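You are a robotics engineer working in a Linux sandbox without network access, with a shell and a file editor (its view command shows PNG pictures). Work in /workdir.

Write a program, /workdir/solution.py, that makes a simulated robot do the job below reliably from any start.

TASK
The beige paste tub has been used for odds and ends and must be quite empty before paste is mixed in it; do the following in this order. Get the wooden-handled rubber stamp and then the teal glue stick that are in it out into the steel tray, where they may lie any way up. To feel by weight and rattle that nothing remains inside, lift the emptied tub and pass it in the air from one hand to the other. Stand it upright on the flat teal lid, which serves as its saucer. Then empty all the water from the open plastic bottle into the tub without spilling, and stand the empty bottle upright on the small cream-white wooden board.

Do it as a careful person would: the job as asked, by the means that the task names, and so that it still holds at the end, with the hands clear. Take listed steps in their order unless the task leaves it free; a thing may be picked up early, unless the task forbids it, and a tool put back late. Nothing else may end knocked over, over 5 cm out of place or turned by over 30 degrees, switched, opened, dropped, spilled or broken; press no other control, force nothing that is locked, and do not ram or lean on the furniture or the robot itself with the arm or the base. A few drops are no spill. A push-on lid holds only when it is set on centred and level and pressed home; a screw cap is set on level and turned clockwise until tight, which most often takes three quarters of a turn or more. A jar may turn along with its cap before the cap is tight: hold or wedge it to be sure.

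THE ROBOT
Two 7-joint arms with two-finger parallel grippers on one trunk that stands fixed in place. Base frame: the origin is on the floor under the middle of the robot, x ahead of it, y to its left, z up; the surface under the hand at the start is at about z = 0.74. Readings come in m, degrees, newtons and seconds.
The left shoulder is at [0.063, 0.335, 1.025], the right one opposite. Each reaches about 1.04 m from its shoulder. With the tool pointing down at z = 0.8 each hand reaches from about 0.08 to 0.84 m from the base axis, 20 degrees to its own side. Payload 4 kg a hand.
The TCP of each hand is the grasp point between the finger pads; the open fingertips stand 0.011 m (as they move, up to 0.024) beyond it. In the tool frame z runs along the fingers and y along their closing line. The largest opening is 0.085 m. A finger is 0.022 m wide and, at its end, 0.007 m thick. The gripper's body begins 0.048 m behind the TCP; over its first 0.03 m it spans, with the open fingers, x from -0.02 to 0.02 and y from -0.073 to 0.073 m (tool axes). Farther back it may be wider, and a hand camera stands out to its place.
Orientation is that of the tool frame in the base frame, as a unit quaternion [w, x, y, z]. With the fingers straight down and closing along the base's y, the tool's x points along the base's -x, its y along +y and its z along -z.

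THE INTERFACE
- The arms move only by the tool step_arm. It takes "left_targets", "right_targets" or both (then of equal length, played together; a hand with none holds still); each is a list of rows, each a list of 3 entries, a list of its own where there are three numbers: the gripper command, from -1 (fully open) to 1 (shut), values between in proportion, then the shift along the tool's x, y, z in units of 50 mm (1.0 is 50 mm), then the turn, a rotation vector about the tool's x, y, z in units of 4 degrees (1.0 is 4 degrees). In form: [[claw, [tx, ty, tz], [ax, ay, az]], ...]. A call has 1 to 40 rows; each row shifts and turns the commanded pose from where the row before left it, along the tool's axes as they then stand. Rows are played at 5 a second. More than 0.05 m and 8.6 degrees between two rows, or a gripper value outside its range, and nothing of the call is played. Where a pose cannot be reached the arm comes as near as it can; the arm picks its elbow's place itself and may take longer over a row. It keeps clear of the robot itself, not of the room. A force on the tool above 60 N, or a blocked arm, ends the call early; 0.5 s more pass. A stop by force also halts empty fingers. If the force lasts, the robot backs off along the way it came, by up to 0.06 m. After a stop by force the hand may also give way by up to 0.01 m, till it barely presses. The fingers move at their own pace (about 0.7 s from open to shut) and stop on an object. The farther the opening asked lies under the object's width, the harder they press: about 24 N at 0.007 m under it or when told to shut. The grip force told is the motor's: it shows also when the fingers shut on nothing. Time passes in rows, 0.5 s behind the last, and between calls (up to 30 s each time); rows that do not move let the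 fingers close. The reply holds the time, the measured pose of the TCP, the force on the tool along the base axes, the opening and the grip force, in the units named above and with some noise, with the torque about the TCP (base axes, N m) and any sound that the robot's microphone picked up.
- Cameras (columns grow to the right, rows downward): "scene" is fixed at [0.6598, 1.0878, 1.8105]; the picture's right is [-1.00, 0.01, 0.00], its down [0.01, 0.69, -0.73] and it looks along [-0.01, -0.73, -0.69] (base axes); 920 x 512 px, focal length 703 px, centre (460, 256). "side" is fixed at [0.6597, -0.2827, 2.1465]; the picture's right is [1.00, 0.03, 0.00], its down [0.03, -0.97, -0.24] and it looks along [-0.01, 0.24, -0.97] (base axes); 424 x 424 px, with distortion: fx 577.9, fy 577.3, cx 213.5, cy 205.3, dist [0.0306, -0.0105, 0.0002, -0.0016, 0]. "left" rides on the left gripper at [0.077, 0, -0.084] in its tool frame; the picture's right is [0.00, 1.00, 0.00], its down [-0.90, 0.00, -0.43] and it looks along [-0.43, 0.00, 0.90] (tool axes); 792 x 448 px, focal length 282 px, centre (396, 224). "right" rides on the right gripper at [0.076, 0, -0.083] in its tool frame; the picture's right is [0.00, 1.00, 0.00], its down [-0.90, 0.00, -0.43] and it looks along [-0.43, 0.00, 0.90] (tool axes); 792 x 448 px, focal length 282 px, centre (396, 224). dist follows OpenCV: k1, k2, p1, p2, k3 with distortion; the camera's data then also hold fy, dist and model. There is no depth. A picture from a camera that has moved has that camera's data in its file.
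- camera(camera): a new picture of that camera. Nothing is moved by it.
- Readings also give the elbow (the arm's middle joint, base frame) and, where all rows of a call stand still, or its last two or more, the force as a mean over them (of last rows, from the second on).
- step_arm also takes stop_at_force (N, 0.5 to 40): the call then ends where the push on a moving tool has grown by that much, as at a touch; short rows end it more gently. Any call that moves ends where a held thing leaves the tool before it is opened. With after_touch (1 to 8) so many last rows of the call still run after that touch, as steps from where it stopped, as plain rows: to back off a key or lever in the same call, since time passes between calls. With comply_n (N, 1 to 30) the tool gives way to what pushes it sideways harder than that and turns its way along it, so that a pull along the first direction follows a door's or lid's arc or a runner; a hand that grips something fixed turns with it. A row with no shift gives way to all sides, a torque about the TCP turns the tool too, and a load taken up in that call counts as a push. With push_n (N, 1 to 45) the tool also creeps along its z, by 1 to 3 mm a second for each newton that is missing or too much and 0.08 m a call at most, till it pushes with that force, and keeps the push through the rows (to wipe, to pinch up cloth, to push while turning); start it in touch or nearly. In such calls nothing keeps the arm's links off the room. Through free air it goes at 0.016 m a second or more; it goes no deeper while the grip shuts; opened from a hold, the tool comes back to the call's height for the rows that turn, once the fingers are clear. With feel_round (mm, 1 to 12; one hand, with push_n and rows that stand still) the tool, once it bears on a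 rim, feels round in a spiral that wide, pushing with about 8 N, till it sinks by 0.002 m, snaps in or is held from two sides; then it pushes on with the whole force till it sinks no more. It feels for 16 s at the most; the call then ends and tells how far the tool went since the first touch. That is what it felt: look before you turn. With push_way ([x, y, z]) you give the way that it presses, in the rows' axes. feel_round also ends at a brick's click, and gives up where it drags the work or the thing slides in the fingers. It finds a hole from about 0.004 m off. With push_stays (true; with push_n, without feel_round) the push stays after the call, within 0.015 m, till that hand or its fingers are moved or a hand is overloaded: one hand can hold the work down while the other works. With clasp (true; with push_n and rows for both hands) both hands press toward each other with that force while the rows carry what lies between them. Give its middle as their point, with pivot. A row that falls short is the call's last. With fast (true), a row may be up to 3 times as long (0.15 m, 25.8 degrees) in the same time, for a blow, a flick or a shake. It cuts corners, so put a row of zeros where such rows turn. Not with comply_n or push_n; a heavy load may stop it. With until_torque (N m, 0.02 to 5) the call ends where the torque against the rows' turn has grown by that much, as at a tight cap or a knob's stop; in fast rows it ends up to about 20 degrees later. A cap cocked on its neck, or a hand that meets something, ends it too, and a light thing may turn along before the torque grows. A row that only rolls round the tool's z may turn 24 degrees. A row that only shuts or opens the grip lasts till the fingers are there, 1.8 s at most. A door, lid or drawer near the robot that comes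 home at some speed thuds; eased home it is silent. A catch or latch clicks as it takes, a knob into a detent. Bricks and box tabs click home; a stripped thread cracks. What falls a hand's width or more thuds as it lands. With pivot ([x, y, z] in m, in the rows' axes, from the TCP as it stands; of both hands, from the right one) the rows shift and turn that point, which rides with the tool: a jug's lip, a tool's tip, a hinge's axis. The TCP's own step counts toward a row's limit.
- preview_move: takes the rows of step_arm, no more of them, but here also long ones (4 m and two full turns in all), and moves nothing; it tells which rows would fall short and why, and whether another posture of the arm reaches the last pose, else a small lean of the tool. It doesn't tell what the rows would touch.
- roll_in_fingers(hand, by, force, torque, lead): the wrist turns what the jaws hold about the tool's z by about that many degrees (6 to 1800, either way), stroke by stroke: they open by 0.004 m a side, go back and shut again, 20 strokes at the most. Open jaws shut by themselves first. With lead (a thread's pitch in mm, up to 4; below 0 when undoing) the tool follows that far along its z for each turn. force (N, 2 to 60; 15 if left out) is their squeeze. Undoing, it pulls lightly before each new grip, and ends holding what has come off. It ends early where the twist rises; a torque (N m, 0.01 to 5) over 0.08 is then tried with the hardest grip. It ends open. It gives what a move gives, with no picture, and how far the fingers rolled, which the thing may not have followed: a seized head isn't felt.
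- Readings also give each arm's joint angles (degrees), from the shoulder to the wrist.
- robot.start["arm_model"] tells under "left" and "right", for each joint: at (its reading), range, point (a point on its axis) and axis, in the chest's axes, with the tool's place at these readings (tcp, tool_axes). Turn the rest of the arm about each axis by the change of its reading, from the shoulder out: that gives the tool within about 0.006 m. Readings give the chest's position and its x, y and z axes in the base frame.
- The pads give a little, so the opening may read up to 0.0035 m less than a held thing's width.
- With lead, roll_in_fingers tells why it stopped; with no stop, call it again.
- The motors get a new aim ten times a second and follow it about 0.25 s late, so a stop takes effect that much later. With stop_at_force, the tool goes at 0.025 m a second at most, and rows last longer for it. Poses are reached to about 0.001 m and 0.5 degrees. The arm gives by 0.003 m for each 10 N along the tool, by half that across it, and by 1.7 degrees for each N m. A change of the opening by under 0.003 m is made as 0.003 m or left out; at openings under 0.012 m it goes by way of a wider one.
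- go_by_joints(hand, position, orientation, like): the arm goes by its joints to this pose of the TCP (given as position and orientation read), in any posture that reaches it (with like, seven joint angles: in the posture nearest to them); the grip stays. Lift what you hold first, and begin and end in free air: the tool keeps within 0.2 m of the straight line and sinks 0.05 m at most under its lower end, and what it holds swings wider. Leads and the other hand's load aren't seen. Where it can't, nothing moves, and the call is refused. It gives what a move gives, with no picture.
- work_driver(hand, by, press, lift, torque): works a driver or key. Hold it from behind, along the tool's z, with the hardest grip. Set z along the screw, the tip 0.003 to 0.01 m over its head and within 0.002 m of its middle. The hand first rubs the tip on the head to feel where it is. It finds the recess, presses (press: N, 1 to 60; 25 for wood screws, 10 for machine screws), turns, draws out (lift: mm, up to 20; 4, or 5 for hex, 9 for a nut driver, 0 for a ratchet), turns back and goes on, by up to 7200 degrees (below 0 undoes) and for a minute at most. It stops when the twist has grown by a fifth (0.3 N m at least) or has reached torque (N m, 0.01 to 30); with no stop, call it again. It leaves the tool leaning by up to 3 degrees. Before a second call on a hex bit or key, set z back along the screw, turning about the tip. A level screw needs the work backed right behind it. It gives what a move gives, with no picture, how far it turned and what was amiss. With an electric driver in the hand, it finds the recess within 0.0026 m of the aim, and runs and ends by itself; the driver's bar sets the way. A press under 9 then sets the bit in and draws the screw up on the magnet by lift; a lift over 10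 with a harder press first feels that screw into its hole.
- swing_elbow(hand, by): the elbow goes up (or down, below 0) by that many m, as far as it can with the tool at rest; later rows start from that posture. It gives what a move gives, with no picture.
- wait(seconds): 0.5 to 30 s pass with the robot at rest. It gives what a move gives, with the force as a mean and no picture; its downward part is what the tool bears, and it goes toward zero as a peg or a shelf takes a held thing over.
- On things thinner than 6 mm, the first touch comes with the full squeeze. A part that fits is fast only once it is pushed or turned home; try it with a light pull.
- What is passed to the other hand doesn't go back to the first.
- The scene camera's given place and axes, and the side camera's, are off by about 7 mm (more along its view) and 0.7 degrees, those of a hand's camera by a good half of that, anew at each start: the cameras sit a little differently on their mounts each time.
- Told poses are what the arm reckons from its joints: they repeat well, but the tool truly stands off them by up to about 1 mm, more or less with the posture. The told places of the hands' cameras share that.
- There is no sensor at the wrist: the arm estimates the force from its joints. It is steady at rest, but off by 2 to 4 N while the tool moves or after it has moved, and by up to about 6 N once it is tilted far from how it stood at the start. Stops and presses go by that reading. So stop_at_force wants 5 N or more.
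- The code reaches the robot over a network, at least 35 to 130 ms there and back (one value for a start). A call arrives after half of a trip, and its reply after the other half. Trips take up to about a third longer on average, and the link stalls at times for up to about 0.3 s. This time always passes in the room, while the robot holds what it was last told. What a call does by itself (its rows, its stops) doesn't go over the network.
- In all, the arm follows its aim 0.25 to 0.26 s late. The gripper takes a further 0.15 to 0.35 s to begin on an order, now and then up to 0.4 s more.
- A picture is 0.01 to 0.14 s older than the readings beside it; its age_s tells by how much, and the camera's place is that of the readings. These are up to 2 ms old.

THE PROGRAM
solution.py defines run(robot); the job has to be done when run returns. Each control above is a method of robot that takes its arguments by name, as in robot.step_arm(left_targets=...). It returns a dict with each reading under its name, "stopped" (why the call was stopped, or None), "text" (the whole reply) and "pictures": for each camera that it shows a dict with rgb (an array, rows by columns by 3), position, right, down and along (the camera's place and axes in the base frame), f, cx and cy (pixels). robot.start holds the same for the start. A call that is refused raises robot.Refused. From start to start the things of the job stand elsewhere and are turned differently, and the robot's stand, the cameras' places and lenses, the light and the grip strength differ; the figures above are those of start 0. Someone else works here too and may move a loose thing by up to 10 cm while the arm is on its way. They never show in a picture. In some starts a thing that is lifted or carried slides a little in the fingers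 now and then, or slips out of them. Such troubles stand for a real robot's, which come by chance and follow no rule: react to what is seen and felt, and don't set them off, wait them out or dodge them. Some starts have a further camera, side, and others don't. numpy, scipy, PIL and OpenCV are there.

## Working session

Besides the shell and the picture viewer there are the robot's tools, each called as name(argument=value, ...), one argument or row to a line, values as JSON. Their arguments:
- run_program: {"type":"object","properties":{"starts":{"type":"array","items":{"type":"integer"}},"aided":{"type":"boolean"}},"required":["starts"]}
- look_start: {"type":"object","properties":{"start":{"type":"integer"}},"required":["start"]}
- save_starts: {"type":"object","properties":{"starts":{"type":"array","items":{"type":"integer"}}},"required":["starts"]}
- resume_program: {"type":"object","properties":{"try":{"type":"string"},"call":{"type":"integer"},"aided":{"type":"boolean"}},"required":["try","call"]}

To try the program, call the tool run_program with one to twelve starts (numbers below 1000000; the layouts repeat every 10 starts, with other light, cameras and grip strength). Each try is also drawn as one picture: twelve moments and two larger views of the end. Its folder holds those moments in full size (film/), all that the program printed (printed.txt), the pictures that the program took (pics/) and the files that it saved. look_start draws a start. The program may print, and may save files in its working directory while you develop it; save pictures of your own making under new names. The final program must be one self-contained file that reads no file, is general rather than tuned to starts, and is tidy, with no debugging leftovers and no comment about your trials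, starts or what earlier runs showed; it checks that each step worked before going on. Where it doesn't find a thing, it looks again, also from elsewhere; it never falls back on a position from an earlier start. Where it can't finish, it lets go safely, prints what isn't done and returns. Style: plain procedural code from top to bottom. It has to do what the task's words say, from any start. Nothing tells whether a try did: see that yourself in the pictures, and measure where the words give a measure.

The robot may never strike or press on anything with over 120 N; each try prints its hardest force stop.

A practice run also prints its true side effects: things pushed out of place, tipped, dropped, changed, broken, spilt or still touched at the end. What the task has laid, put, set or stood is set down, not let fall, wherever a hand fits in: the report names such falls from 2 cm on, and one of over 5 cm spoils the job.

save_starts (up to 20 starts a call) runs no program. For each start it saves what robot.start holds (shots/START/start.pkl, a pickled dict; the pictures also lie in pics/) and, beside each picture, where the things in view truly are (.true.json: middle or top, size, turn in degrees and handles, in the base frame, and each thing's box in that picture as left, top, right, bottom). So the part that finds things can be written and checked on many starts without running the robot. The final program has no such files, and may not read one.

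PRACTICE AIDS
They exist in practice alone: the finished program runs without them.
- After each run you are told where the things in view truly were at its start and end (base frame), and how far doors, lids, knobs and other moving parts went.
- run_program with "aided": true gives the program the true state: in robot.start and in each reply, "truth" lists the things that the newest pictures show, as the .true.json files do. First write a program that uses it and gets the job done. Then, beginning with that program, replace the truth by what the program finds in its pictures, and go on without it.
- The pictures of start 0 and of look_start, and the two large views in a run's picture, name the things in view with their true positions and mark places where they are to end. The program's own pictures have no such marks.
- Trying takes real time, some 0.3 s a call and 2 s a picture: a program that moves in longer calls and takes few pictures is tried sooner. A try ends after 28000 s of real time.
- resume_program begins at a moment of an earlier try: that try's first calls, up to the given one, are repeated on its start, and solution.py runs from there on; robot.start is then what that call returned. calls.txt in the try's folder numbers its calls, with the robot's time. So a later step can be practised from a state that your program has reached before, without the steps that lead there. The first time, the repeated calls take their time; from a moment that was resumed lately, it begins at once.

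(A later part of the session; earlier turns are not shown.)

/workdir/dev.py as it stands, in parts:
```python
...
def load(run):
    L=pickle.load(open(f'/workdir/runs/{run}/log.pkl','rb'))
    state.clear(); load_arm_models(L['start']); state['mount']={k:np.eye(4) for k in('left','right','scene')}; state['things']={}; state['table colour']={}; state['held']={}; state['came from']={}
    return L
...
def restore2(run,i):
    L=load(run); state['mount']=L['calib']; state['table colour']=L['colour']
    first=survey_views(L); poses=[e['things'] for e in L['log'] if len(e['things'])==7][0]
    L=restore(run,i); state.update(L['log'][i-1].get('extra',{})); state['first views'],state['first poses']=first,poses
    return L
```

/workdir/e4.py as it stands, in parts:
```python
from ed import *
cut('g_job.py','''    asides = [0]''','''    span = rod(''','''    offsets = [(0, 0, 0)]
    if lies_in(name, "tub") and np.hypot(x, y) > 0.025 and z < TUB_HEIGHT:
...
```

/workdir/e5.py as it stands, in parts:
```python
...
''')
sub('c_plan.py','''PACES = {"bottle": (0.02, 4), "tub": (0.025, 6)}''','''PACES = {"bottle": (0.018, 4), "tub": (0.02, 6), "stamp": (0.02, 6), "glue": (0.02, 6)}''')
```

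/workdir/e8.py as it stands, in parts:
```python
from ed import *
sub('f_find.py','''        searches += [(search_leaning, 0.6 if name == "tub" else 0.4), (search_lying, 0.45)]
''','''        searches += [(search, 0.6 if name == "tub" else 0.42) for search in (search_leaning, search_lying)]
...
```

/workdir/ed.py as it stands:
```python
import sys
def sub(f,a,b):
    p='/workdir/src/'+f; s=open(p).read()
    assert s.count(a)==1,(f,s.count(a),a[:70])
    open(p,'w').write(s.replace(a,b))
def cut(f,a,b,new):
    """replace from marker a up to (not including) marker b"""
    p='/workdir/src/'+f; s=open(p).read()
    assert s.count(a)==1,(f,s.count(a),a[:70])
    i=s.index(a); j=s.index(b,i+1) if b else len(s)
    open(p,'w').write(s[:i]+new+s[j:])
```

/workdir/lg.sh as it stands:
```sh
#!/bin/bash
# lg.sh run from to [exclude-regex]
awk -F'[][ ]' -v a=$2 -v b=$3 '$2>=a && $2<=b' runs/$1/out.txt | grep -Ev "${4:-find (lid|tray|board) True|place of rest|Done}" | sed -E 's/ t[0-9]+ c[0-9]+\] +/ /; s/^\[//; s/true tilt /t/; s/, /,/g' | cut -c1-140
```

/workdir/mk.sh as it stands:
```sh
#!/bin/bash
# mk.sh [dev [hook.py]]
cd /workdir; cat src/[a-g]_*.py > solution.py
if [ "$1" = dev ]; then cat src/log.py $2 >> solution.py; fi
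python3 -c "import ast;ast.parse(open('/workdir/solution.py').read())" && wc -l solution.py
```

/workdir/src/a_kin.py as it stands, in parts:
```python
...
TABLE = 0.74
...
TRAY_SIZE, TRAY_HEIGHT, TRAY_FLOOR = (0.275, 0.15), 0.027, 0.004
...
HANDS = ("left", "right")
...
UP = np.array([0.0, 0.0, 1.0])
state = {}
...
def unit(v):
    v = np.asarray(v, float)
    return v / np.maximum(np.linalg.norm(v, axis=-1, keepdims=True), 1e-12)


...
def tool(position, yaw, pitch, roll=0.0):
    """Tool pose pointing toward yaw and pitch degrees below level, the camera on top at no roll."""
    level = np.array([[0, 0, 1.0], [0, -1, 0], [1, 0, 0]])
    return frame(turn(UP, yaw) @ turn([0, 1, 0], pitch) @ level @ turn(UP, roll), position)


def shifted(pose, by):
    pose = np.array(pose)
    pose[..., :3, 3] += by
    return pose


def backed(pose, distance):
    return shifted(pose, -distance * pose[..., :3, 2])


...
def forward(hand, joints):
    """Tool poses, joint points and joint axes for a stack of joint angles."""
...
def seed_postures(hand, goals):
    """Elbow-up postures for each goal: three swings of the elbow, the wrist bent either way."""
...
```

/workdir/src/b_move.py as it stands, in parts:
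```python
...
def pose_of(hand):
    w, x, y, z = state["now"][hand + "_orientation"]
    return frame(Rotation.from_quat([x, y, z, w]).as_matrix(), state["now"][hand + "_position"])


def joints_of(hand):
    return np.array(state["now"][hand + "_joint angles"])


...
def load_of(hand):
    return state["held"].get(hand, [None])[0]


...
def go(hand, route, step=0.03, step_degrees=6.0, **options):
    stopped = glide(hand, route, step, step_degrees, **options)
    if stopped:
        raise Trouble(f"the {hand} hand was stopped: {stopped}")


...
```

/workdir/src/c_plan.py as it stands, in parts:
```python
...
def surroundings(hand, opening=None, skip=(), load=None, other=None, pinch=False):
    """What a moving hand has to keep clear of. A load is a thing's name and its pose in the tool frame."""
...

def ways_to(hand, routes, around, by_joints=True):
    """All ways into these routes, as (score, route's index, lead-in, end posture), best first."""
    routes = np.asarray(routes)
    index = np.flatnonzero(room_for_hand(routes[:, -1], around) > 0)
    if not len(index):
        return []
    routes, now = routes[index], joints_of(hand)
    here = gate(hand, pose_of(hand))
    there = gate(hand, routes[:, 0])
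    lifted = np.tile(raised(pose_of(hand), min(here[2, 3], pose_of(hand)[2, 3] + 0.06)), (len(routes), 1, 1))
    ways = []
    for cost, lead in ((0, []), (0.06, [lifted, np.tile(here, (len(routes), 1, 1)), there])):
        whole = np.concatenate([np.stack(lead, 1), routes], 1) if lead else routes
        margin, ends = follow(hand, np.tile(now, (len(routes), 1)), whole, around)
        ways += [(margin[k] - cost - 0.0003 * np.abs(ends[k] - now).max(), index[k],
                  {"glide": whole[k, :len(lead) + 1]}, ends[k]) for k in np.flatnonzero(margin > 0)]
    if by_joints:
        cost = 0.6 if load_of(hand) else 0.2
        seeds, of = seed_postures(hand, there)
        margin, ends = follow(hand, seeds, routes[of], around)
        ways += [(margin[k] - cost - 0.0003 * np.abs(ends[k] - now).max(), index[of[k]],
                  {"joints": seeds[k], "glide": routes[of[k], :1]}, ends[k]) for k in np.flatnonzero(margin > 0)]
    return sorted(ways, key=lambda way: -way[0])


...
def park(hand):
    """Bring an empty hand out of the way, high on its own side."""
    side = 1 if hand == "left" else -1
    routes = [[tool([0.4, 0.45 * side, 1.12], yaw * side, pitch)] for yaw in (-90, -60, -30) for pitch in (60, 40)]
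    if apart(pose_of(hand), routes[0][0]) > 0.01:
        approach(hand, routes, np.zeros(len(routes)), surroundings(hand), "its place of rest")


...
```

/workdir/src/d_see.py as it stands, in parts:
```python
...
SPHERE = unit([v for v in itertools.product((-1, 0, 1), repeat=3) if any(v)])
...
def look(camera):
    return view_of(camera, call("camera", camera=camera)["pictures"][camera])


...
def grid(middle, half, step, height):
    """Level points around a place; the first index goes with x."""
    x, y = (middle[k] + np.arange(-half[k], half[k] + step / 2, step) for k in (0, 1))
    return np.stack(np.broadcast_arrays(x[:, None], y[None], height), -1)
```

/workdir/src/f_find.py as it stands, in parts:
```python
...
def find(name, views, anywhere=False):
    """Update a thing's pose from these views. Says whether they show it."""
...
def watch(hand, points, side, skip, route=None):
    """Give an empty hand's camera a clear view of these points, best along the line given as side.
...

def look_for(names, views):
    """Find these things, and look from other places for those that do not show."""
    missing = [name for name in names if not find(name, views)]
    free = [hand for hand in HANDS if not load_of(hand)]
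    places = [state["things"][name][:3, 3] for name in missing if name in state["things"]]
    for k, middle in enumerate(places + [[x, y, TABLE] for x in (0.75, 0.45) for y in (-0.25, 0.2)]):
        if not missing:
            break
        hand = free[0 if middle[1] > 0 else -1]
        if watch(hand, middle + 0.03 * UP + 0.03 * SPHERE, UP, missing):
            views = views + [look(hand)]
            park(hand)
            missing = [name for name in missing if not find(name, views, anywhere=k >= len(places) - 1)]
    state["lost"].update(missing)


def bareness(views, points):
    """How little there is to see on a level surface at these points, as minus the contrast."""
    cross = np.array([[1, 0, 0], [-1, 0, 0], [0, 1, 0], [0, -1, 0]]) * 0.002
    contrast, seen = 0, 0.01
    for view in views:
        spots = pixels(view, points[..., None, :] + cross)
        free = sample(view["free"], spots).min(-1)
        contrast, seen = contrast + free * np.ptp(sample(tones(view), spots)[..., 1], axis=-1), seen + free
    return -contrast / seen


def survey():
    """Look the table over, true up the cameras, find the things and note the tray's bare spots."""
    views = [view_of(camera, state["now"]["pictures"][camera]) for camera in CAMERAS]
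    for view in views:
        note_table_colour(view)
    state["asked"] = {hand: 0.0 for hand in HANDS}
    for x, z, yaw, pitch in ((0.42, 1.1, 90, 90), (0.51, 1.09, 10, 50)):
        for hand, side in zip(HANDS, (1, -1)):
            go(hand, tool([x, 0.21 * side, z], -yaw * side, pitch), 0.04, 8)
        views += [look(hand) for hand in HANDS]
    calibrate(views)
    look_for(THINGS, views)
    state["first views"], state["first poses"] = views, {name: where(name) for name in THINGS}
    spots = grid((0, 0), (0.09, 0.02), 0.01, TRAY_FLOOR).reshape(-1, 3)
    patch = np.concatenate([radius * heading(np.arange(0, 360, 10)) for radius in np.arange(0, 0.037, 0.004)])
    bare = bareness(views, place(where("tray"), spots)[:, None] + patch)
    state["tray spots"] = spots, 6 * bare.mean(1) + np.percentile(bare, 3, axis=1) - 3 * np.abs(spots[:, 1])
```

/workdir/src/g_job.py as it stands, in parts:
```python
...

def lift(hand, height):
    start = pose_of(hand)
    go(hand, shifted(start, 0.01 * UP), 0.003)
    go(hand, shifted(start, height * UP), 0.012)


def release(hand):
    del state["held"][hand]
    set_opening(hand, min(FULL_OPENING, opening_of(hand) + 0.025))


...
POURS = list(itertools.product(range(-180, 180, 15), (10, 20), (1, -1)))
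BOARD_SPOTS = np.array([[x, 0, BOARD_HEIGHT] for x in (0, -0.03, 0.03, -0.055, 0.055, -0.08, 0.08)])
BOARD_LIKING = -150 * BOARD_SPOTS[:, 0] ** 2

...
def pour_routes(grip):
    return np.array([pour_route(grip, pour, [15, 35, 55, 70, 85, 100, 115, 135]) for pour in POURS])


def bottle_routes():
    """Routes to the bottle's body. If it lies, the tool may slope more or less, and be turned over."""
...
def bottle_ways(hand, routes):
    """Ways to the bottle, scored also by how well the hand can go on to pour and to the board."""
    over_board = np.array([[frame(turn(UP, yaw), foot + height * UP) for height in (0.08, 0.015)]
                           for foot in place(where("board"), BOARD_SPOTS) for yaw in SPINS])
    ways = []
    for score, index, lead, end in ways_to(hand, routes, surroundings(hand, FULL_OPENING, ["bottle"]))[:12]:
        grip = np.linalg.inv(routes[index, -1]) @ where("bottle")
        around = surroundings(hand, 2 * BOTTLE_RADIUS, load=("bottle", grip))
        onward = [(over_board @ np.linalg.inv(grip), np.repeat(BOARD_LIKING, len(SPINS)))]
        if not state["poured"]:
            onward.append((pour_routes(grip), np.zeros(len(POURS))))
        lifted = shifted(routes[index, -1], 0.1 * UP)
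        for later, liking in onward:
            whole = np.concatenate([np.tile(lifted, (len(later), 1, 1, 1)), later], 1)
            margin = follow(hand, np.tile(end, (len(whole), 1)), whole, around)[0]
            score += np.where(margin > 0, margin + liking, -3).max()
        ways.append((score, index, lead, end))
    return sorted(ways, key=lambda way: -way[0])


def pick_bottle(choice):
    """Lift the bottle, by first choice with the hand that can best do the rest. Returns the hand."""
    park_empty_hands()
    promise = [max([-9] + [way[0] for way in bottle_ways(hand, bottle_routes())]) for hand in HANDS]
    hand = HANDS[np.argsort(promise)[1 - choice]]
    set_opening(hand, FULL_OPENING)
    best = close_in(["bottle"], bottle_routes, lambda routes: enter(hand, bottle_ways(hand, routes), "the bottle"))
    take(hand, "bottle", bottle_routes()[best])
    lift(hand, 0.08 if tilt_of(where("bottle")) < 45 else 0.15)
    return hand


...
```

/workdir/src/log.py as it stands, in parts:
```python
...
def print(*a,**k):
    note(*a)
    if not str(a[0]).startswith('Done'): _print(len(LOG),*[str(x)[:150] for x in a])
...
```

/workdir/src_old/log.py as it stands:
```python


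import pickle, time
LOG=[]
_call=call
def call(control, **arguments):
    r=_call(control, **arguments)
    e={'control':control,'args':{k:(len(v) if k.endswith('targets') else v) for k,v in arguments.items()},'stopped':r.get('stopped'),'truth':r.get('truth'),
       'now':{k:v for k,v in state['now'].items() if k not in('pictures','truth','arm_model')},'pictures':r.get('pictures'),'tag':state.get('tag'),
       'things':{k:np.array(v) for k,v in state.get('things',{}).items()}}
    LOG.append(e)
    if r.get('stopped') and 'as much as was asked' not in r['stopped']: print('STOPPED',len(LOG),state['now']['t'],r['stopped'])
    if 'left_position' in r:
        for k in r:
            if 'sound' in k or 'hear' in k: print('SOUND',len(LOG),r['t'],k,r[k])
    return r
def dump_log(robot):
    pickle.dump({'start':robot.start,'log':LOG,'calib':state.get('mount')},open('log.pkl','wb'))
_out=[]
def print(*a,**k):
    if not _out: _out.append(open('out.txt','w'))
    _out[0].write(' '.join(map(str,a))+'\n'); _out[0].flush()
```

View /workdir/v/a.png

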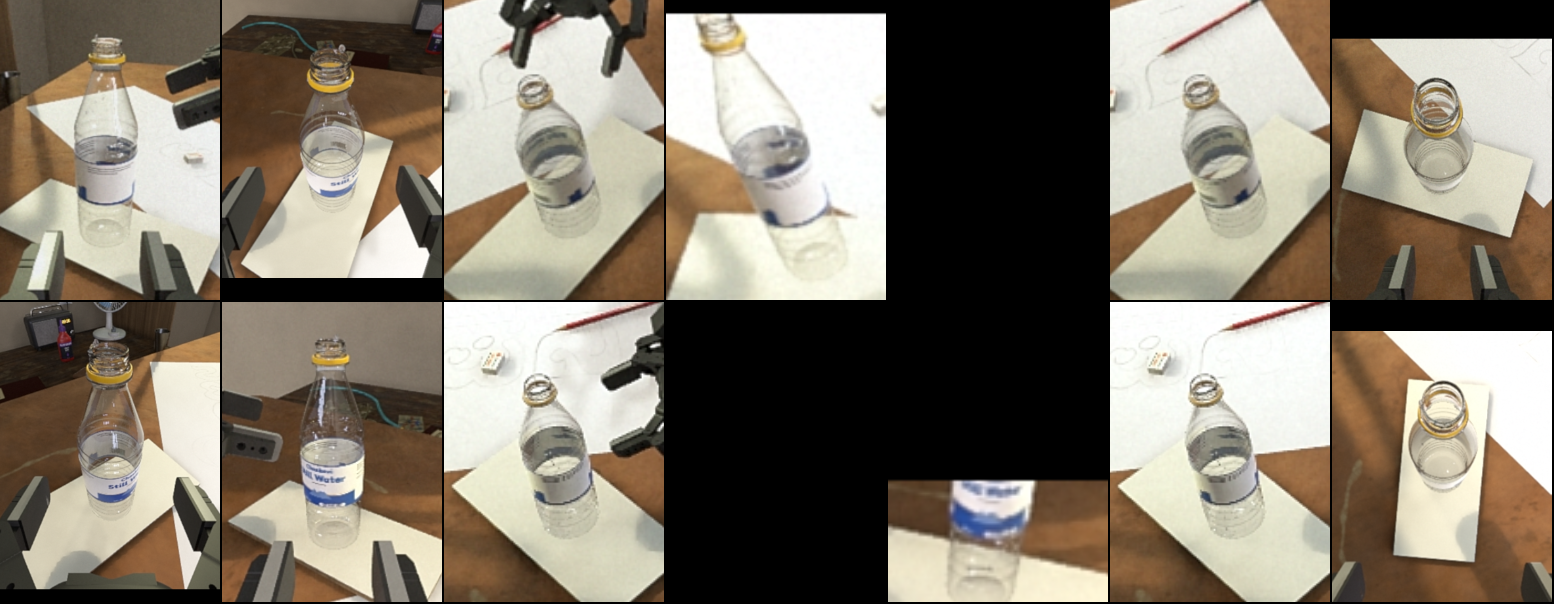

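```bash
cd /workdir && cat > e9.py <<'E'
from ed import *
cut('f_find.py','def look_for','def bareness','''def look_for(names, views):
    """Find these things, and look from other places for those that do not show: the bottle also from the side."""
    missing = [name for name in names if not find(name, views)]
    free = [hand for hand in HANDS if not load_of(hand)]
    places = {name: state["things"][name][:3, 3] for name in missing if name in state["things"]}
    sights = [(places["bottle"] + 0.08 * UP, unit(places["bottle"] * [1, 1, 0]))] if "bottle" in places else []
    sights += [(middle, UP) for middle in places.values()]
    further = [(np.array([x, y, TABLE]), UP) for x in (0.75, 0.45) for y in (-0.25, 0.2)]
    for k, (middle, side) in enumerate(sights + further):
        hand = free[0 if middle[1] > 0 else -1]
        if missing and watch(hand, middle + 0.03 * UP + 0.03 * SPHERE, side, missing):
            views = views + [look(hand)]
            park(hand)
            missing = [name for name in missing if not find(name, views, anywhere=k >= len(sights) - 1)]
    state["lost"].update(missing)


''')
cut('g_job.py','def lift(','def release','''def lift(hand, height):
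    """Lift a load, gently at first; from far out, also toward the shoulder, which can then bear more."""
    start = pose_of(hand)
    inward = (state["arm"][hand]["points"][1] - start[:3, 3]) * [1, 1, 0]
    way = height * UP + unit(inward) * np.clip(np.linalg.norm(inward) - 0.87, 0, 0.6 * height)
    go(hand, shifted(start, way * 0.01 / height), 0.003)
    go(hand, shifted(start, way), 0.012)


''')
sub('c_plan.py','def ways_to(','''def lever(hand, joints):
    """How far out from the shoulder the weight of the arm and its load hangs."""
    pose, points, _ = forward(hand, joints[None])
    return np.linalg.norm((np.vstack([points[0, [3, 5]], pose[0, :3, 3]]) - points[0, 1])[:, :2], axis=1).mean()


def ways_to(''')
sub('g_job.py','''            onward.append((pour_routes(grip), np.zeros(len(POURS))))
''','''            onward.append((pour_routes(grip), np.zeros(len(POURS))))
            score -= 40 * max(lever(hand, end) - 0.63, 0)
''')
sub('g_job.py','''    hand = HANDS[np.argsort(promise)[1 - choice]]
''','''    hand = HANDS[np.argsort(promise)[1 - choice * (min(promise) > 0)]]
''')
E
python3 e9.py; python3 - <<'E'
from dev import *
for run,i in (('020_start117',124),('020_start119',124),('020_start116',124),('020_start118',124),('019_start114',124)):
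    L=restore2(run,i); print(run,L['log'][i-1]['stack'][-3:],lever('left',np.array([49.5,77.3,-4.6,42.8,102.5,35.8,-114])).round(3))
    for hand in HANDS:
        W=bottle_ways(hand,bottle_routes()); print(' ',hand,[(round(w[0],2),int(w[1]),round(lever(hand,w[3]),3)) for w in W[:5]])
E
```

```text
020_start117 ['pour_out', 'pick_bottle', 'set_opening'] 0.675
  left [(np.float64(1.52), 9, np.float64(0.661)), (np.float64(1.49), 9, np.float64(0.662)), (np.float64(1.44), 10, np.float64(0.663)), (np.float64(1.42), 10, np.float64(0.663)), (np.float64(1.4), 10, np.float64(0.664))]
  right [(np.float64(2.35), 16, np.float64(0.568)), (np.float64(2.34), 17, np.float64(0.601)), (np.float64(2.29), 16, np.float64(0.568)), (np.float64(2.28), 17, np.float64(0.6)), (np.float64(2.22), 15, np.float64(0.538))]
020_start119 ['pour_out', 'pick_bottle', 'set_opening'] 0.675
  left [(np.float64(2.97), 8, np.float64(0.63)), (np.float64(2.9), 9, np.float64(0.616)), (np.float64(2.89), 10, np.float64(0.62)), (np.float64(2.81), 9, np.float64(0.618)), (np.float64(2.76), 9, np.float64(0.616))]
  right [(np.float64(-1.23), 17, np.float64(0.56)), (np.float64(-1.23), 16, np.float64(0.535)), (np.float64(-1.45), 14, np.float64(0.492)), (np.float64(-1.6), 8, np.float64(0.55)), (np.float64(-1.88), 16, np.float64(0.522))]
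020_start116 ['pour_out', 'pick_bottle', 'set_opening'] 0.675
  left [(np.float64(2.92), 8, np.float64(0.628)), (np.float64(2.9), 8, np.float64(0.627)), (np.float64(2.9), 9, np.float64(0.624)), (np.float64(2.89), 9, np.float64(0.624)), (np.float64(2.76), 9, np.float64(0.623))]
  right [(np.float64(2.78), 16, np.float64(0.484)), (np.float64(2.78), 17, np.float64(0.514)), (np.float64(2.7), 17, np.float64(0.514)), (np.float64(2.7), 16, np.float64(0.484)), (np.float64(2.58), 15, np.float64(0.472))]
020_start118 ['pour_out', 'pick_bottle', 'set_opening'] 0.675
  left [(np.float64(2.1), 9, np.float64(0.647)), (np.float64(2.08), 9, np.float64(0.647)), (np.float64(2.07), 9, np.float64(0.647)), (np.float64(2.07), 9, np.float64(0.647)), (np.float64(1.95), 8, np.float64(0.654))]
  right [(np.float64(2.98), 16, np.float64(0.539)), (np.float64(2.98), 17, np.float64(0.57)), (np.float64(2.92), 16, np.float64(0.539)), (np.float64(2.92), 17, np.float64(0.57)), (np.float64(2.78), 16, np.float64(0.547))]
019_start114 ['change_posture', 'go', 'glide'] 0.675
  left []
  right [(np.float64(2.76), 12, np.float64(0.571)), (np.float64(2.76), 12, np.float64(0.572)), (np.float64(2.76), 12, np.float64(0.572)), (np.float64(2.75), 11, np.float64(0.58)), (np.float64(2.75), 11, np.float64(0.581))]
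```

```bash
cd /workdir && ./mk.sh dev
```

```text
1754 solution.py
```

run_program(
  starts=[127,121,123,122,124,129],
)

```text
start 127: the program ran to its end; ended at 365 s after 199 calls; force stops 0; side effects: none; picture: runs/021_start127/film.png
truly, at the start (base frame, m): rubber stamp middle [0.694, -0.063, 0.791], turned -142.0 degrees; steel tray top [0.536, 0.218, 0.744], turned -166.0 degrees; glue stick middle [0.654, -0.095, 0.808], turned -139.0 degrees; paste tub middle [0.682, -0.071, 0.778], turned -140.0 degrees; tub lid middle [0.402, -0.011, 0.746], turned 27.0 degrees; water bottle middle [0.769, -0.273, 0.846], turned 76.0 degrees; primed board middle [0.962, 0.236, 0.744], turned -152.0 degrees; steel tray middle [0.536, 0.218, 0.753], turned -166.0 degrees; pot sharpener middle [0.603, 0.232, 0.76], turned -135.0 degrees; ruler middle [0.681, 0.28, 0.764], turned -112.0 degrees
truly, at the end (base frame, m): rubber stamp middle [0.479, 0.198, 0.783], turned -98.0 degrees; steel tray top [0.536, 0.218, 0.744], turned -166.0 degrees; glue stick middle [0.531, 0.236, 0.792], turned -110.0 degrees; paste tub middle [0.401, -0.011, 0.791], turned -102.0 degrees; tub lid middle [0.402, -0.011, 0.746], turned 27.0 degrees; water bottle middle [0.91, 0.207, 0.854], turned 131.0 degrees; primed board middle [0.962, 0.236, 0.744], turned -152.0 degrees; sponge middle [0.481, -0.452, 0.756]; paper ball middle [0.453, -0.551, 0.755]; paper ball middle [0.579, -0.367, 0.757]

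start 121: the program ran to its end; ended at 358 s after 199 calls; force stops 0; side effects: none; picture: runs/021_start121/film.png
truly, at the start (base frame, m): rubber stamp middle [0.623, -0.063, 0.791], turned -142.0 degrees; steel tray top [0.466, 0.218, 0.744], turned -166.0 degrees; glue stick middle [0.583, -0.095, 0.808], turned -139.0 degrees; paste tub middle [0.611, -0.071, 0.778], turned -140.0 degrees; tub lid middle [0.448, -0.133, 0.746], turned -5.0 degrees; water bottle middle [0.528, -0.288, 0.846], turned 46.0 degrees; primed board middle [0.88, 0.132, 0.744], turned 28.0 degrees; steel tray middle [0.466, 0.218, 0.753], turned -166.0 degrees; pot sharpener middle [0.532, 0.231, 0.76], turned -135.0 degrees; ruler middle [0.611, 0.28, 0.764], turned -112.0 degrees; paper ball middle [0.509, -0.367, 0.757]
truly, at the end (base frame, m): rubber stamp middle [0.391, 0.194, 0.783], turned -85.0 degrees; steel tray top [0.466, 0.218, 0.744], turned -166.0 degrees; glue stick middle [0.457, 0.216, 0.792], turned -94.0 degrees; paste tub middle [0.448, -0.135, 0.791], turned -133.0 degrees; tub lid middle [0.448, -0.133, 0.746], turned -5.0 degrees; water bottle middle [0.88, 0.132, 0.855], turned 96.0 degrees; primed board middle [0.88, 0.132, 0.744], turned 28.0 degrees; sponge middle [0.41, -0.453, 0.756]; paper ball middle [0.383, -0.551, 0.755]; paper ball middle [0.509, -0.367, 0.757]; practice sheet middle [0.593, -0.494, 0.74], its own corners [[0.615, -0.368, 0.74], [0.467, -0.516, 0.74], [0.571, -0.621, 0.74], [0.72, -0.472, 0.74]], 100% lying open; pot sharpener middle [0.532, 0.231, 0.76], turned -135.0 degrees; steel tray middle [0.466, 0.218, 0.753], turned -166.0 degrees; ruler middle [0.611, 0.28, 0.764], turned -112.0 degrees
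truly, parts that move: sharpener crank turns from 0 (shut) to 360 (open) degrees: 0 at the start, 0 to 0 on the way, 0 at the end; shavings drawer slides from 0 (shut) to 46 (open) mm: 0 at the start, 0 to 0 on the way, 0 at the end

start 123: the program ran to its end; ended at 382 s after 207 calls; force stops 0; side effects: none; picture: runs/021_start123/film.png
truly, at the start (base frame, m): rubber stamp middle [0.623, -0.063, 0.791], turned -142.0 degrees; steel tray top [0.466, 0.218, 0.744], turned -166.0 degrees; glue stick middle [0.583, -0.095, 0.808], turned -139.0 degrees; paste tub middle [0.611, -0.071, 0.778], turned -140.0 degrees; tub lid middle [0.475, -0.147, 0.746], turned 146.0 degrees; water bottle middle [0.619, -0.253, 0.846], turned -138.0 degrees; primed board middle [0.873, 0.148, 0.744], turned -50.0 degrees; steel tray middle [0.466, 0.218, 0.753], turned -166.0 degrees; paper ball middle [0.509, -0.367, 0.757]; pot sharpener middle [0.532, 0.231, 0.76], turned -135.0 degrees
truly, at the end (base frame, m): rubber stamp middle [0.422, 0.206, 0.783], turned -100.0 degrees; steel tray top [0.466, 0.218, 0.744], turned -166.0 degrees; glue stick middle [0.48, 0.245, 0.792], turned -19.0 degrees; paste tub middle [0.475, -0.146, 0.791], turned -57.0 degrees; tub lid middle [0.475, -0.147, 0.746], turned 146.0 degrees; water bottle middle [0.875, 0.146, 0.855], turned -159.0 degrees; primed board middle [0.873, 0.148, 0.744], turned -50.0 degrees; sponge middle [0.41, -0.453, 0.756]; paper ball middle [0.383, -0.551, 0.755]; paper ball middle [0.509, -0.367, 0.757]; practice sheet middle [0.593, -0.494, 0.74], its own corners [[0.615, -0.368, 0.74], [0.467, -0.516, 0.74], [0.571, -0.621, 0.74], [0.72, -0.472, 0.74]], 100% lying open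; pot sharpener middle [0.532, 0.231, 0.76], turned -135.0 degrees; steel tray middle [0.466, 0.218, 0.753], turned -166.0 degrees; sharpener crank middle [0.443, -0.759, 0.801], turned to 0.0 degrees (shut 0.0, open 360.0); ruler middle [0.611, 0.28, 0.764], turned -112.0 degrees; shavings drawer middle [0.485, -0.71, 0.763], slid to 0.0 (shut 0.0, open 0.046)
truly, parts that move: shavings drawer slides from 0 (shut) to 46 (open) mm: 0 at the start, 0 to 0 on the way, 0 at the end; sharpener crank turns from 0 (shut) to 360 (open) degrees: 0 at the start, 0 to 0 on the way, 0 at the end

start 122: the program ran to its end; ended at 379 s after 199 calls; force stops 0; side effects: none; picture: runs/021_start122/film.png
truly, at the start (base frame, m): rubber stamp middle [0.694, -0.063, 0.791], turned -142.0 degrees; steel tray top [0.536, 0.218, 0.744], turned -166.0 degrees; glue stick middle [0.654, -0.095, 0.808], turned -139.0 degrees; paste tub middle [0.682, -0.071, 0.778], turned -140.0 degrees; tub lid middle [0.501, -0.102, 0.746], turned 33.0 degrees; water bottle middle [0.677, -0.263, 0.846], turned 96.0 degrees; primed board middle [0.952, 0.233, 0.744], turned -142.0 degrees; steel tray middle [0.536, 0.218, 0.753], turned -166.0 degrees; pot sharpener middle [0.603, 0.231, 0.76], turned -135.0 degrees; ruler middle [0.681, 0.28, 0.764], turned -112.0 degrees; paper ball middle [0.579, -0.367, 0.757]
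truly, at the end (base frame, m): rubber stamp middle [0.489, 0.203, 0.783], turned -98.0 degrees; steel tray top [0.536, 0.218, 0.744], turned -166.0 degrees; glue stick middle [0.54, 0.237, 0.792], turned -109.0 degrees; paste tub middle [0.499, -0.099, 0.791], turned -71.0 degrees; tub lid middle [0.501, -0.102, 0.746], turned 33.0 degrees; water bottle middle [0.951, 0.234, 0.854], turned 148.0 degrees; primed board middle [0.952, 0.233, 0.744], turned -142.0 degrees; sponge middle [0.481, -0.453, 0.756]; paper ball middle [0.453, -0.551, 0.755]; paper ball middle [0.579, -0.367, 0.757]

start 124: the program ran to its end; ended at 402 s after 198 calls; force stops 0; side effects: none; picture: runs/021_start124/film.png
truly, at the start (base frame, m): rubber stamp middle [0.659, -0.098, 0.791], turned -142.0 degrees; steel tray top [0.501, 0.182, 0.744], turned -166.0 degrees; glue stick middle [0.619, -0.13, 0.808], turned -139.0 degrees; paste tub middle [0.647, -0.106, 0.778], turned -140.0 degrees; tub lid middle [0.523, -0.202, 0.746], turned 93.0 degrees; water bottle middle [0.874, -0.365, 0.846], turned 101.0 degrees; primed board middle [0.919, 0.12, 0.744], turned 92.0 degrees; steel tray middle [0.501, 0.182, 0.753], turned -166.0 degrees; pot sharpener middle [0.568, 0.196, 0.76], turned -135.0 degrees; ruler middle [0.646, 0.244, 0.764], turned -112.0 degrees
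truly, at the end (base frame, m): rubber stamp middle [0.452, 0.167, 0.783], turned -101.0 degrees; steel tray top [0.501, 0.182, 0.744], turned -166.0 degrees; glue stick middle [0.506, 0.203, 0.792], turned -94.0 degrees; paste tub middle [0.522, -0.201, 0.791], turned -74.0 degrees; tub lid middle [0.523, -0.202, 0.746], turned 93.0 degrees; water bottle middle [0.918, 0.118, 0.855], turned 115.0 degrees; primed board middle [0.919, 0.12, 0.744], turned 92.0 degrees; sponge middle [0.445, -0.488, 0.756]; paper ball middle [0.418, -0.587, 0.755]; paper ball middle [0.544, -0.402, 0.757]
truly, parts that move: shavings drawer slides from 0 (shut) to 46 (open) mm: 0 at the start, 0 to 0 on the way, 0 at the end

start 129: the program ran to its end; ended at 404 s after 202 calls; force stops 0; side effects: none; picture: runs/021_start129/film.png
truly, at the start (base frame, m): rubber stamp middle [0.694, -0.063, 0.791], turned -142.0 degrees; steel tray top [0.536, 0.218, 0.744], turned -166.0 degrees; glue stick middle [0.654, -0.095, 0.808], turned -139.0 degrees; paste tub middle [0.682, -0.071, 0.778], turned -140.0 degrees; tub lid middle [0.379, 0.007, 0.746], turned -20.0 degrees; water bottle middle [0.709, -0.26, 0.846], turned 22.0 degrees; primed board middle [0.989, 0.265, 0.744], turned -130.0 degrees; steel tray middle [0.536, 0.218, 0.753], turned -166.0 degrees; pot sharpener middle [0.603, 0.232, 0.76], turned -135.0 degrees
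truly, at the end (base frame, m): rubber stamp middle [0.477, 0.202, 0.783], turned -98.0 degrees; steel tray top [0.536, 0.218, 0.744], turned -166.0 degrees; glue stick middle [0.532, 0.237, 0.792], turned -109.0 degrees; paste tub middle [0.379, 0.006, 0.791], turned -65.0 degrees; tub lid middle [0.379, 0.007, 0.746], turned -20.0 degrees; water bottle middle [0.969, 0.239, 0.854], turned 68.0 degrees; primed board middle [0.989, 0.265, 0.744], turned -130.0 degrees; sponge middle [0.481, -0.452, 0.756]; paper ball middle [0.453, -0.551, 0.755]; paper ball middle [0.579, -0.367, 0.757]
```

```bash
cd /workdir && python3 summ.py 021 | sed -E 's/[0-9]+:touch [-0-9.]+\/2;? ?//g' | cut -c1-420; cat runs/021_start127/printed.txt | tail -5
```

```text
021_start121 rs rg rt lt lb | hbot.46 | 129:the bottle s2.72 J; 
021_start122 rs rg rt lt lb | fbot.47 | 174:a view s1.83 J; 
021_start123 rs rg rt lt rb | fsta.49 hbot.42 | 33:its place of rest s0.77 J; 64:the tray s0.44 1; 98:the tub s0.75 J; 134:its place of rest s0.75 J; 
021_start124 rs rg rt lt rb | fbot.45 fsta.44 hbot.47 | 195:MISS bottle
021_start127 rs rg rt lt rb | hbot.43 | 136:the tub s-0.03 1; 169:the board s0.18 1; 174:a view s2.12 J; 
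021_start129 rs rg rt lt lb | fbot.47 hbot.46 | 117:touch 6.0/6; 129:the bottle s2.75 J; 140:the tub s0.39 1; 173:the board s0.41 1; 199:MISS bottle
```

View /workdir/runs/021_start127/film.png

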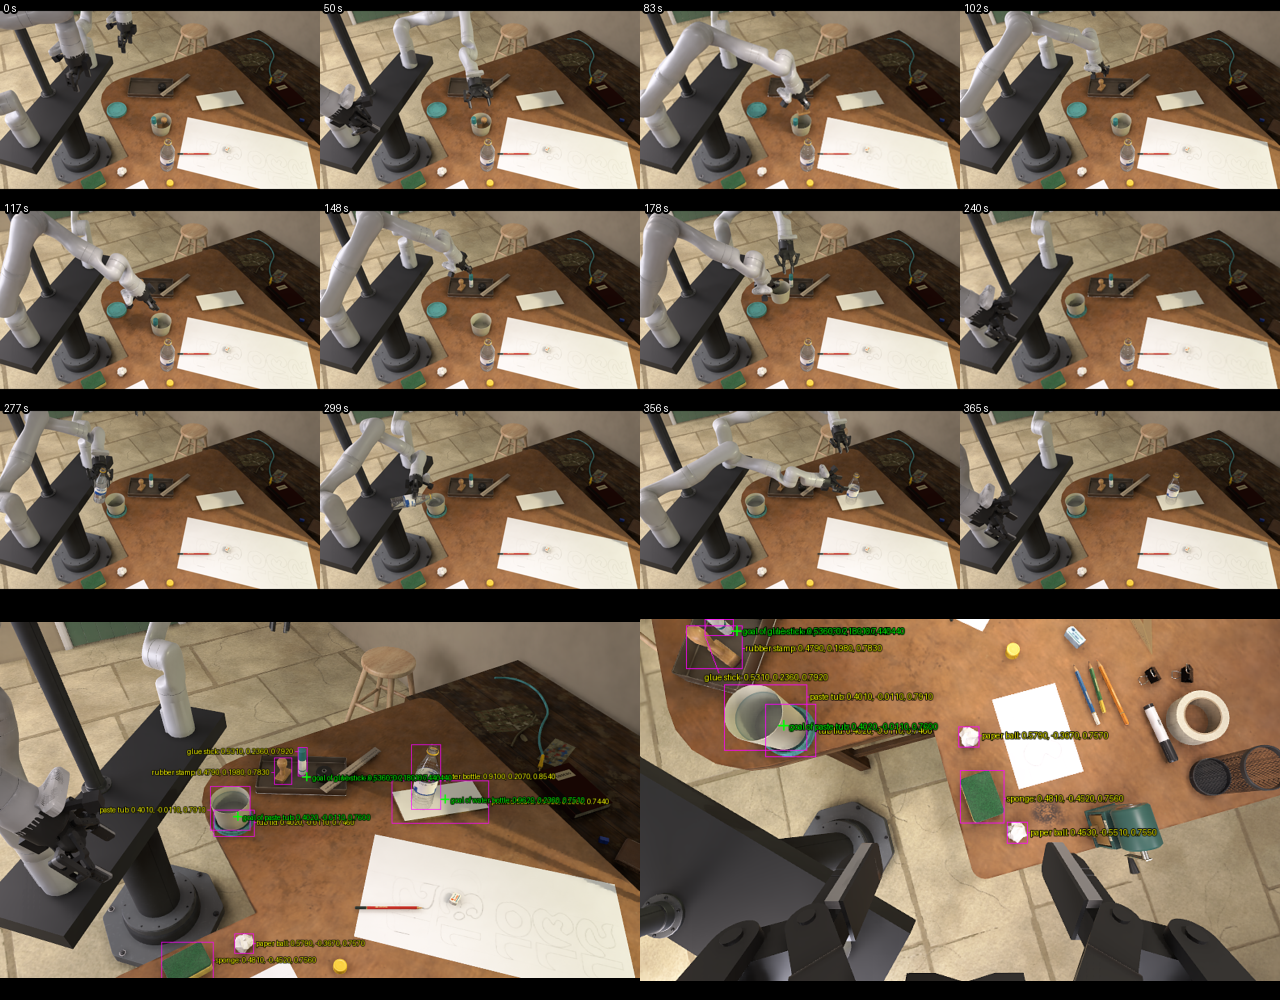

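```bash
cd /workdir && ./lg.sh 021_start127 122 200 | grep enter; ./lg.sh 021_start129 110 200 | grep "enter\|touch"; python3 - <<'E'
from dev import *
for run,i,h in (('021_start127',134,'right'),('021_start129',138,'left')):
    L=restore2(run,i); print(run,L['log'][i-1]['stack'][-4:],joints_of(h),pose_of(h)[:3,3])
    R=pour_routes(state['held'][h][1]); W=ways_to(h,R,surroundings(h),False)
    print([(round(w[0],2),POURS[w[1]],len(w[2]['glide']),w[3].round().tolist()) for w in W[:4]])
    for k in range(i,i+32):
        if L['log'][k]['control']=='step_arm': print('  ',k+1,np.round(L['log'][k]['now'][h+'_joint angles']))
E
```

```text
125 enter right the bottle n12 k11 s2.26 4 [0.67,-0.25,0.88] y-15 p20 dq146
136 enter right the tub n1 k33 s-0.03 1 [0.35,-0.04,0.96] y-62 p19 dq105
169 enter right the board n39 k90 s0.18 1 [0.91,0.21,0.95] y32 p18 dq14
174 enter left a view n219 k33 s2.12 J [0.81,0.39,0.98] y-60 p25 dq2
117 touch left 6.0mm calls 6
129 enter left the bottle n12 k10 s2.75 J [0.62,-0.21,0.88] y-30 p20 dq162
140 enter left the tub n4 k62 s0.39 1 [0.35,0.05,0.96] y45 p20 dq141
173 enter left the board n185 k35 s0.41 1 [0.97,0.24,0.95] y24 p20 dq18
174 enter right a view n42 k64 s2.16 1 [0.86,0.04,0.92] y60 p10 dq2
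186 touch left 2.1mm calls 2
200 enter left a view n232 k49 s2.26 1 [0.76,0.24,0.95] y-0 p25 dq1
021_start127 ['pick_bottle', 'lift', 'go', 'glide'] [-122.4  -81.6  -94.   105.1 -145.4   34.1   69.8] [ 0.7682 -0.273   0.9349]
[(np.float64(-0.03), (-60, 10, -1), 1, [-105.0, -68.0, -169.0, 75.0, -136.0, -109.0, 173.0])]
   136 [ -90.  -59. -143.   77. -154.  -93.   68.]
   144 [ -95.  -65. -155.   80. -154.  -94.   90.]
   149 [ -96.  -69. -159.   80. -153.  -96.  111.]
   154 [ -96.  -69. -158.   80. -151.  -98.  137.]
   159 [-100.  -68. -161.   76. -140. -104.  176.]
   164 [-101.  -68. -163.   76. -140. -105.  175.]
021_start129 ['pick_bottle', 'lift', 'go', 'glide'] [-105.2  -73.2 -114.1   73.7   35.5  -20.5  -94.5] [ 0.6999 -0.2547  0.9361]
[(np.float64(0.39), (45, 20, 1), 1, [-97.0, -51.0, -161.0, 98.0, 49.0, 76.0, 15.0]), (np.float64(0.22), (60, 20, 1), 1, [-105.0, -55.0, -168.0, 86.0, 42.0, 91.0, 15.0]), (np.float64(0.03), (60, 10, 1), 1, [-100.0, -68.0, -165.0, 75.0, 40.0, 108.0, -6.0]), (np.float64(-0.08), (-105, 20, -1), 4, [-137.0, -52.0, -133.0, 122.0, 91.0, -106.0, -173.0])]
   140 [ -90.  -47. -162.   96.   45.   84. -126.]
   148 [ -91.  -54. -166.  105.   45.   76. -102.]
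   153 [ -90.  -57. -164.  107.   44.   71.  -76.]
   158 [ -92.  -54. -162.  108.   46.   70.  -45.]
   163 [ -91.  -54. -152.   98.   43.   71.   17.]
   168 [ -91.  -53. -152.   98.   44.   72.   19.]
```

```bash
cd /workdir && cat > x2.py <<'E'
from dev import *
run,h,a,b=sys.argv[1],sys.argv[2],int(sys.argv[3]),int(sys.argv[4])
L=load(run)
for k in range(a-1,b):
    e=L['log'][k]
    if e['control']=='go_by_joints' and e['args']['hand']==h or h+'_targets' in e['args']:
        print(k+1,e['stack'][-3:],np.round(e['now'][h+'_joint angles']),np.round(e['now'][h+'_position'],2),np.round(e['args'].get('like',[])))
E
python3 x2.py 021_start129 left 116 138; python3 x2.py 021_start127 right 100 134; grep -h "enter .* the bottle" runs/01[349]*/out.txt runs/02*/out.txt | sed -E 's/.* (left|right) the bottle .* (s[-0-9.]+) (.) .*(dq[0-9]+)/\1 \3 \4/' | tr '\n' ';'
```

```text
117 ['touch_down', 'touch_down', 'glide'] [-16.  48. -48. 121. 148.  -8. -89.] [0.43 0.03 0.83] []
121 ['set_down', 'release', 'set_opening'] [-16.  48. -48. 121. 148.  -8. -89.] [0.43 0.03 0.83] []
122 ['set_down', 'withdraw', 'glide'] [-26.  34. -49. 120. 148. -26. -90.] [0.42 0.08 0.91] []
126 ['enter', 'go', 'glide'] [-73.  -3. -27. 103. 148. -74. -97.] [0.4  0.45 1.12] []
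128 ['pour_out', 'pick_bottle', 'set_opening'] [-73.  -3. -27. 103. 148. -74. -97.] [0.4  0.45 1.12] []
129 ['enter', 'go', 'glide'] [ -93.  -81. -106.   93.   21.  -33.  -92.] [ 0.62 -0.21  0.88] []
133 ['take', 'go', 'glide'] [-106.  -84. -111.   70.   25.  -21.  -94.] [ 0.71 -0.26  0.86] []
134 ['take', 'take', 'set_opening'] [-106.  -84. -111.   70.   24.  -21.  -93.] [ 0.71 -0.26  0.86] []
136 ['lift', 'go', 'glide'] [-106.  -83. -112.   70.   25.  -21.  -93.] [ 0.71 -0.26  0.86] []
138 ['lift', 'go', 'glide'] [-105.  -73. -114.   74.   36.  -20.  -94.] [ 0.7  -0.25  0.94] []
101 ['enter', 'go', 'glide'] [-51. -32. -90. 110. -18.  51. -36.] [ 0.3  -0.01  1.  ] []
123 ['enter', 'go', 'glide'] [ -5.  -5.  36. 105. -27.  71.  78.] [ 0.4  -0.45  1.12] []
124 ['pour_out', 'pick_bottle', 'set_opening'] [ -5.  -5.  36. 105. -27.  71.  78.] [ 0.4  -0.45  1.12] []
125 ['enter', 'go', 'glide'] [-110.  -90.  -95.  120. -155.   38.   71.] [ 0.67 -0.25  0.88] []
129 ['take', 'go', 'glide'] [-122.  -93.  -96.  104. -156.   35.   69.] [ 0.77 -0.27  0.85] []
130 ['take', 'take', 'set_opening'] [-122.  -93.  -96.  104. -156.   35.   69.] [ 0.77 -0.27  0.85] []
132 ['lift', 'go', 'glide'] [-122.  -92.  -96.  104. -155.   35.   69.] [ 0.77 -0.27  0.86] []
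134 ['lift', 'go', 'glide'] [-122.  -82.  -94.  105. -145.   34.   70.] [ 0.77 -0.27  0.93] []
right 1 dq13;left 4 dq19;right 1 dq11;left J dq39;left 1 dq24;left 1 dq27;right 1 dq10;right 1 dq15;left 1 dq22;left 1 dq15;left 1 dq17;right 1 dq16;left 4 dq18;left 1 dq24;left 1 dq28;left 1 dq26;left 1 dq23;left 4 dq21;right 1 dq13;left 1 dq18;left 1 dq13;right 1 dq22;left J dq36;left 1 dq24;left 1 dq27;right 1 dq9;left 1 dq23;left J dq11;left 1 dq21;right 1 dq10;right 1 dq16;right 4 dq146;left J dq162;
```

```bash
cd /workdir && grep -H "enter " runs/01[349]*/out.txt runs/02*/out.txt | python3 -c "
import sys,re,collections,numpy as np
D=collections.defaultdict(list)
for l in sys.stdin:
    m=re.search(r'enter (\w+) (.*) n\d+ k\d+ s(\S+) (\w) .*dq(\d+)',l)
    if m: D[m[2]].append(int(m[5]))
for k,v in D.items(): v=np.array(v); print(k,len(v),np.percentile(v,[50,90]),(v>45).sum(),sorted(v)[-6:] if k!='the tub' else '')
" | sed 's/np.int64//g'; python3 - <<'E'
from dev import *
Q={h:[] for h in HANDS}
for d in sorted(glob.glob('runs/02*')):
    L=load(d[5:])
    for e in L['log']:
        if e['stack'][-5:-4]==['park'] or 'park' in e['stack']:
            for h in HANDS:
                if h+'_targets' in e['args'] and abs(e['now'][h+'_position'][2]-1.12)<0.005: Q[h].append(round(e['now'][h+'_joint angles'][1]))
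print(Q)
E
```

```text
its place of rest 258 [ 2. 21.] 4 [(28), (29), (196), (199), (200), (200)]
the tub's rim 32 [ 9.5 15.9] 0 [(15), (15), (16), (18), (19), (27)]
the stamp 32 [16. 17.] 0 [(17), (17), (17), (17), (17), (17)]
the tray 64 [ 8. 10.] 0 [(11), (11), (11), (11), (11), (12)]
the glue 59 [17.  19.2] 0 [(20), (21), (21), (21), (22), (29)]
the tub 96 [ 14. 138.] 33 
the other hand 32 [1. 2.] 0 [(1), (2), (2), (2), (2), (2)]
the lid 32 [ 8.  12.9] 0 [(12), (12), (13), (15), (24), (24)]
a view 96 [1. 3.] 3 [(15), (41), (45), (59), (62), (124)]
the bottle 33 [21.  34.4] 2 [(27), (28), (36), (39), (146), (162)]
the board 31 [ 9. 15.] 0 [(12), (14), (15), (18), (22), (33)]
{'left': [50, 51, 15, 58, 58, -1, 14, -3, -3, 15, -4, 8, 15, 18, 38, 45, 70, 53, 22, 44, 52, 37, -2, -2, 15, 15, -2, 16, 7, 14, 14, 39, 47, 38, 15, -3, -8, -12], 'right': [-6, -4, 14, 14, -4, -3, 15, -2, -5, -3, -4, 13, 13, -4, -3, 14, 8, -7, -9, 10, 11, -6, -4, 8, 14, -6, -8, -56, -5, -7, 8, -3, 7, -4, -3, 14, 8, -4, -4, -5, -11, -5, -5, -6, -4]}
```

```bash
cd /workdir && python3 - <<'E'
from dev import *
L=restore2('021_start127',123)
for pos in ([0.4,0.45,1.12],[0.48,0.47,1.1],[0.5,0.47,1.1],[0.52,0.45,1.1]):
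    G=np.array([tool(pos,yaw,pitch) for yaw in (-90,-60,-30) for pitch in (60,40)])
    j,of=seed_postures('left',G); print(pos,j[:6,1].round(),backed(G,0.31)[:,1,3].round(2))
E
```

```text
[0.4, 0.45, 1.12] [26. 40. 12. 27. -3. -1.] [0.61 0.69 0.58 0.66 0.53 0.57]
[0.48, 0.47, 1.1] [36. 49. 24. 36. 10. 18.] [0.62 0.71 0.6  0.68 0.55 0.59]
[0.5, 0.47, 1.1] [38. 51. 26. 38. 12. 20.] [0.62 0.71 0.6  0.68 0.55 0.59]
[0.52, 0.45, 1.1] [39. 51. 27. 38. 13. 20.] [0.61 0.69 0.58 0.66 0.53 0.57]
```

```bash
cd /workdir && cat > e10.py <<'E'
from ed import *
sub('c_plan.py','tool([0.4, 0.45 * side, 1.12], yaw * side, pitch)','tool([0.5, 0.47 * side, 1.1], yaw * side, pitch)')
sub('g_job.py','score -= 40 * max(lever(hand, end) - 0.63, 0)','score -= 1500 * max(lever(hand, end) - 0.64, 0) ** 2')
sub('g_job.py','BOARD_LIKING = -150 *','BOARD_LIKING = -400 *')
sub('f_find.py','grid((0, 0), (0.09, 0.02), 0.01, TRAY_FLOOR)','grid((0, 0), (0.07, 0.02), 0.01, TRAY_FLOOR)')
E
python3 e10.py; ./mk.sh dev; cat > sm.sh <<'E'
#!/bin/bash
python3 summ.py "$@" | sed -E 's/[0-9]+:touch -?[0-4]\.[0-9]\/2;? ?//g' | cut -c1-460
for p in "$@"; do grep -H "enter .* the bottle" runs/$p*/out.txt | sed -E 's/runs.([0-9]+)_start([0-9]+).* (left|right) the bottle .* (s[-0-9.]+) (.) .*(dq[0-9]+)/\2 \3 \4 \6/' | tr '\n' ';'; done
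E
chmod +x sm.sh
```

```text
1754 solution.py
```

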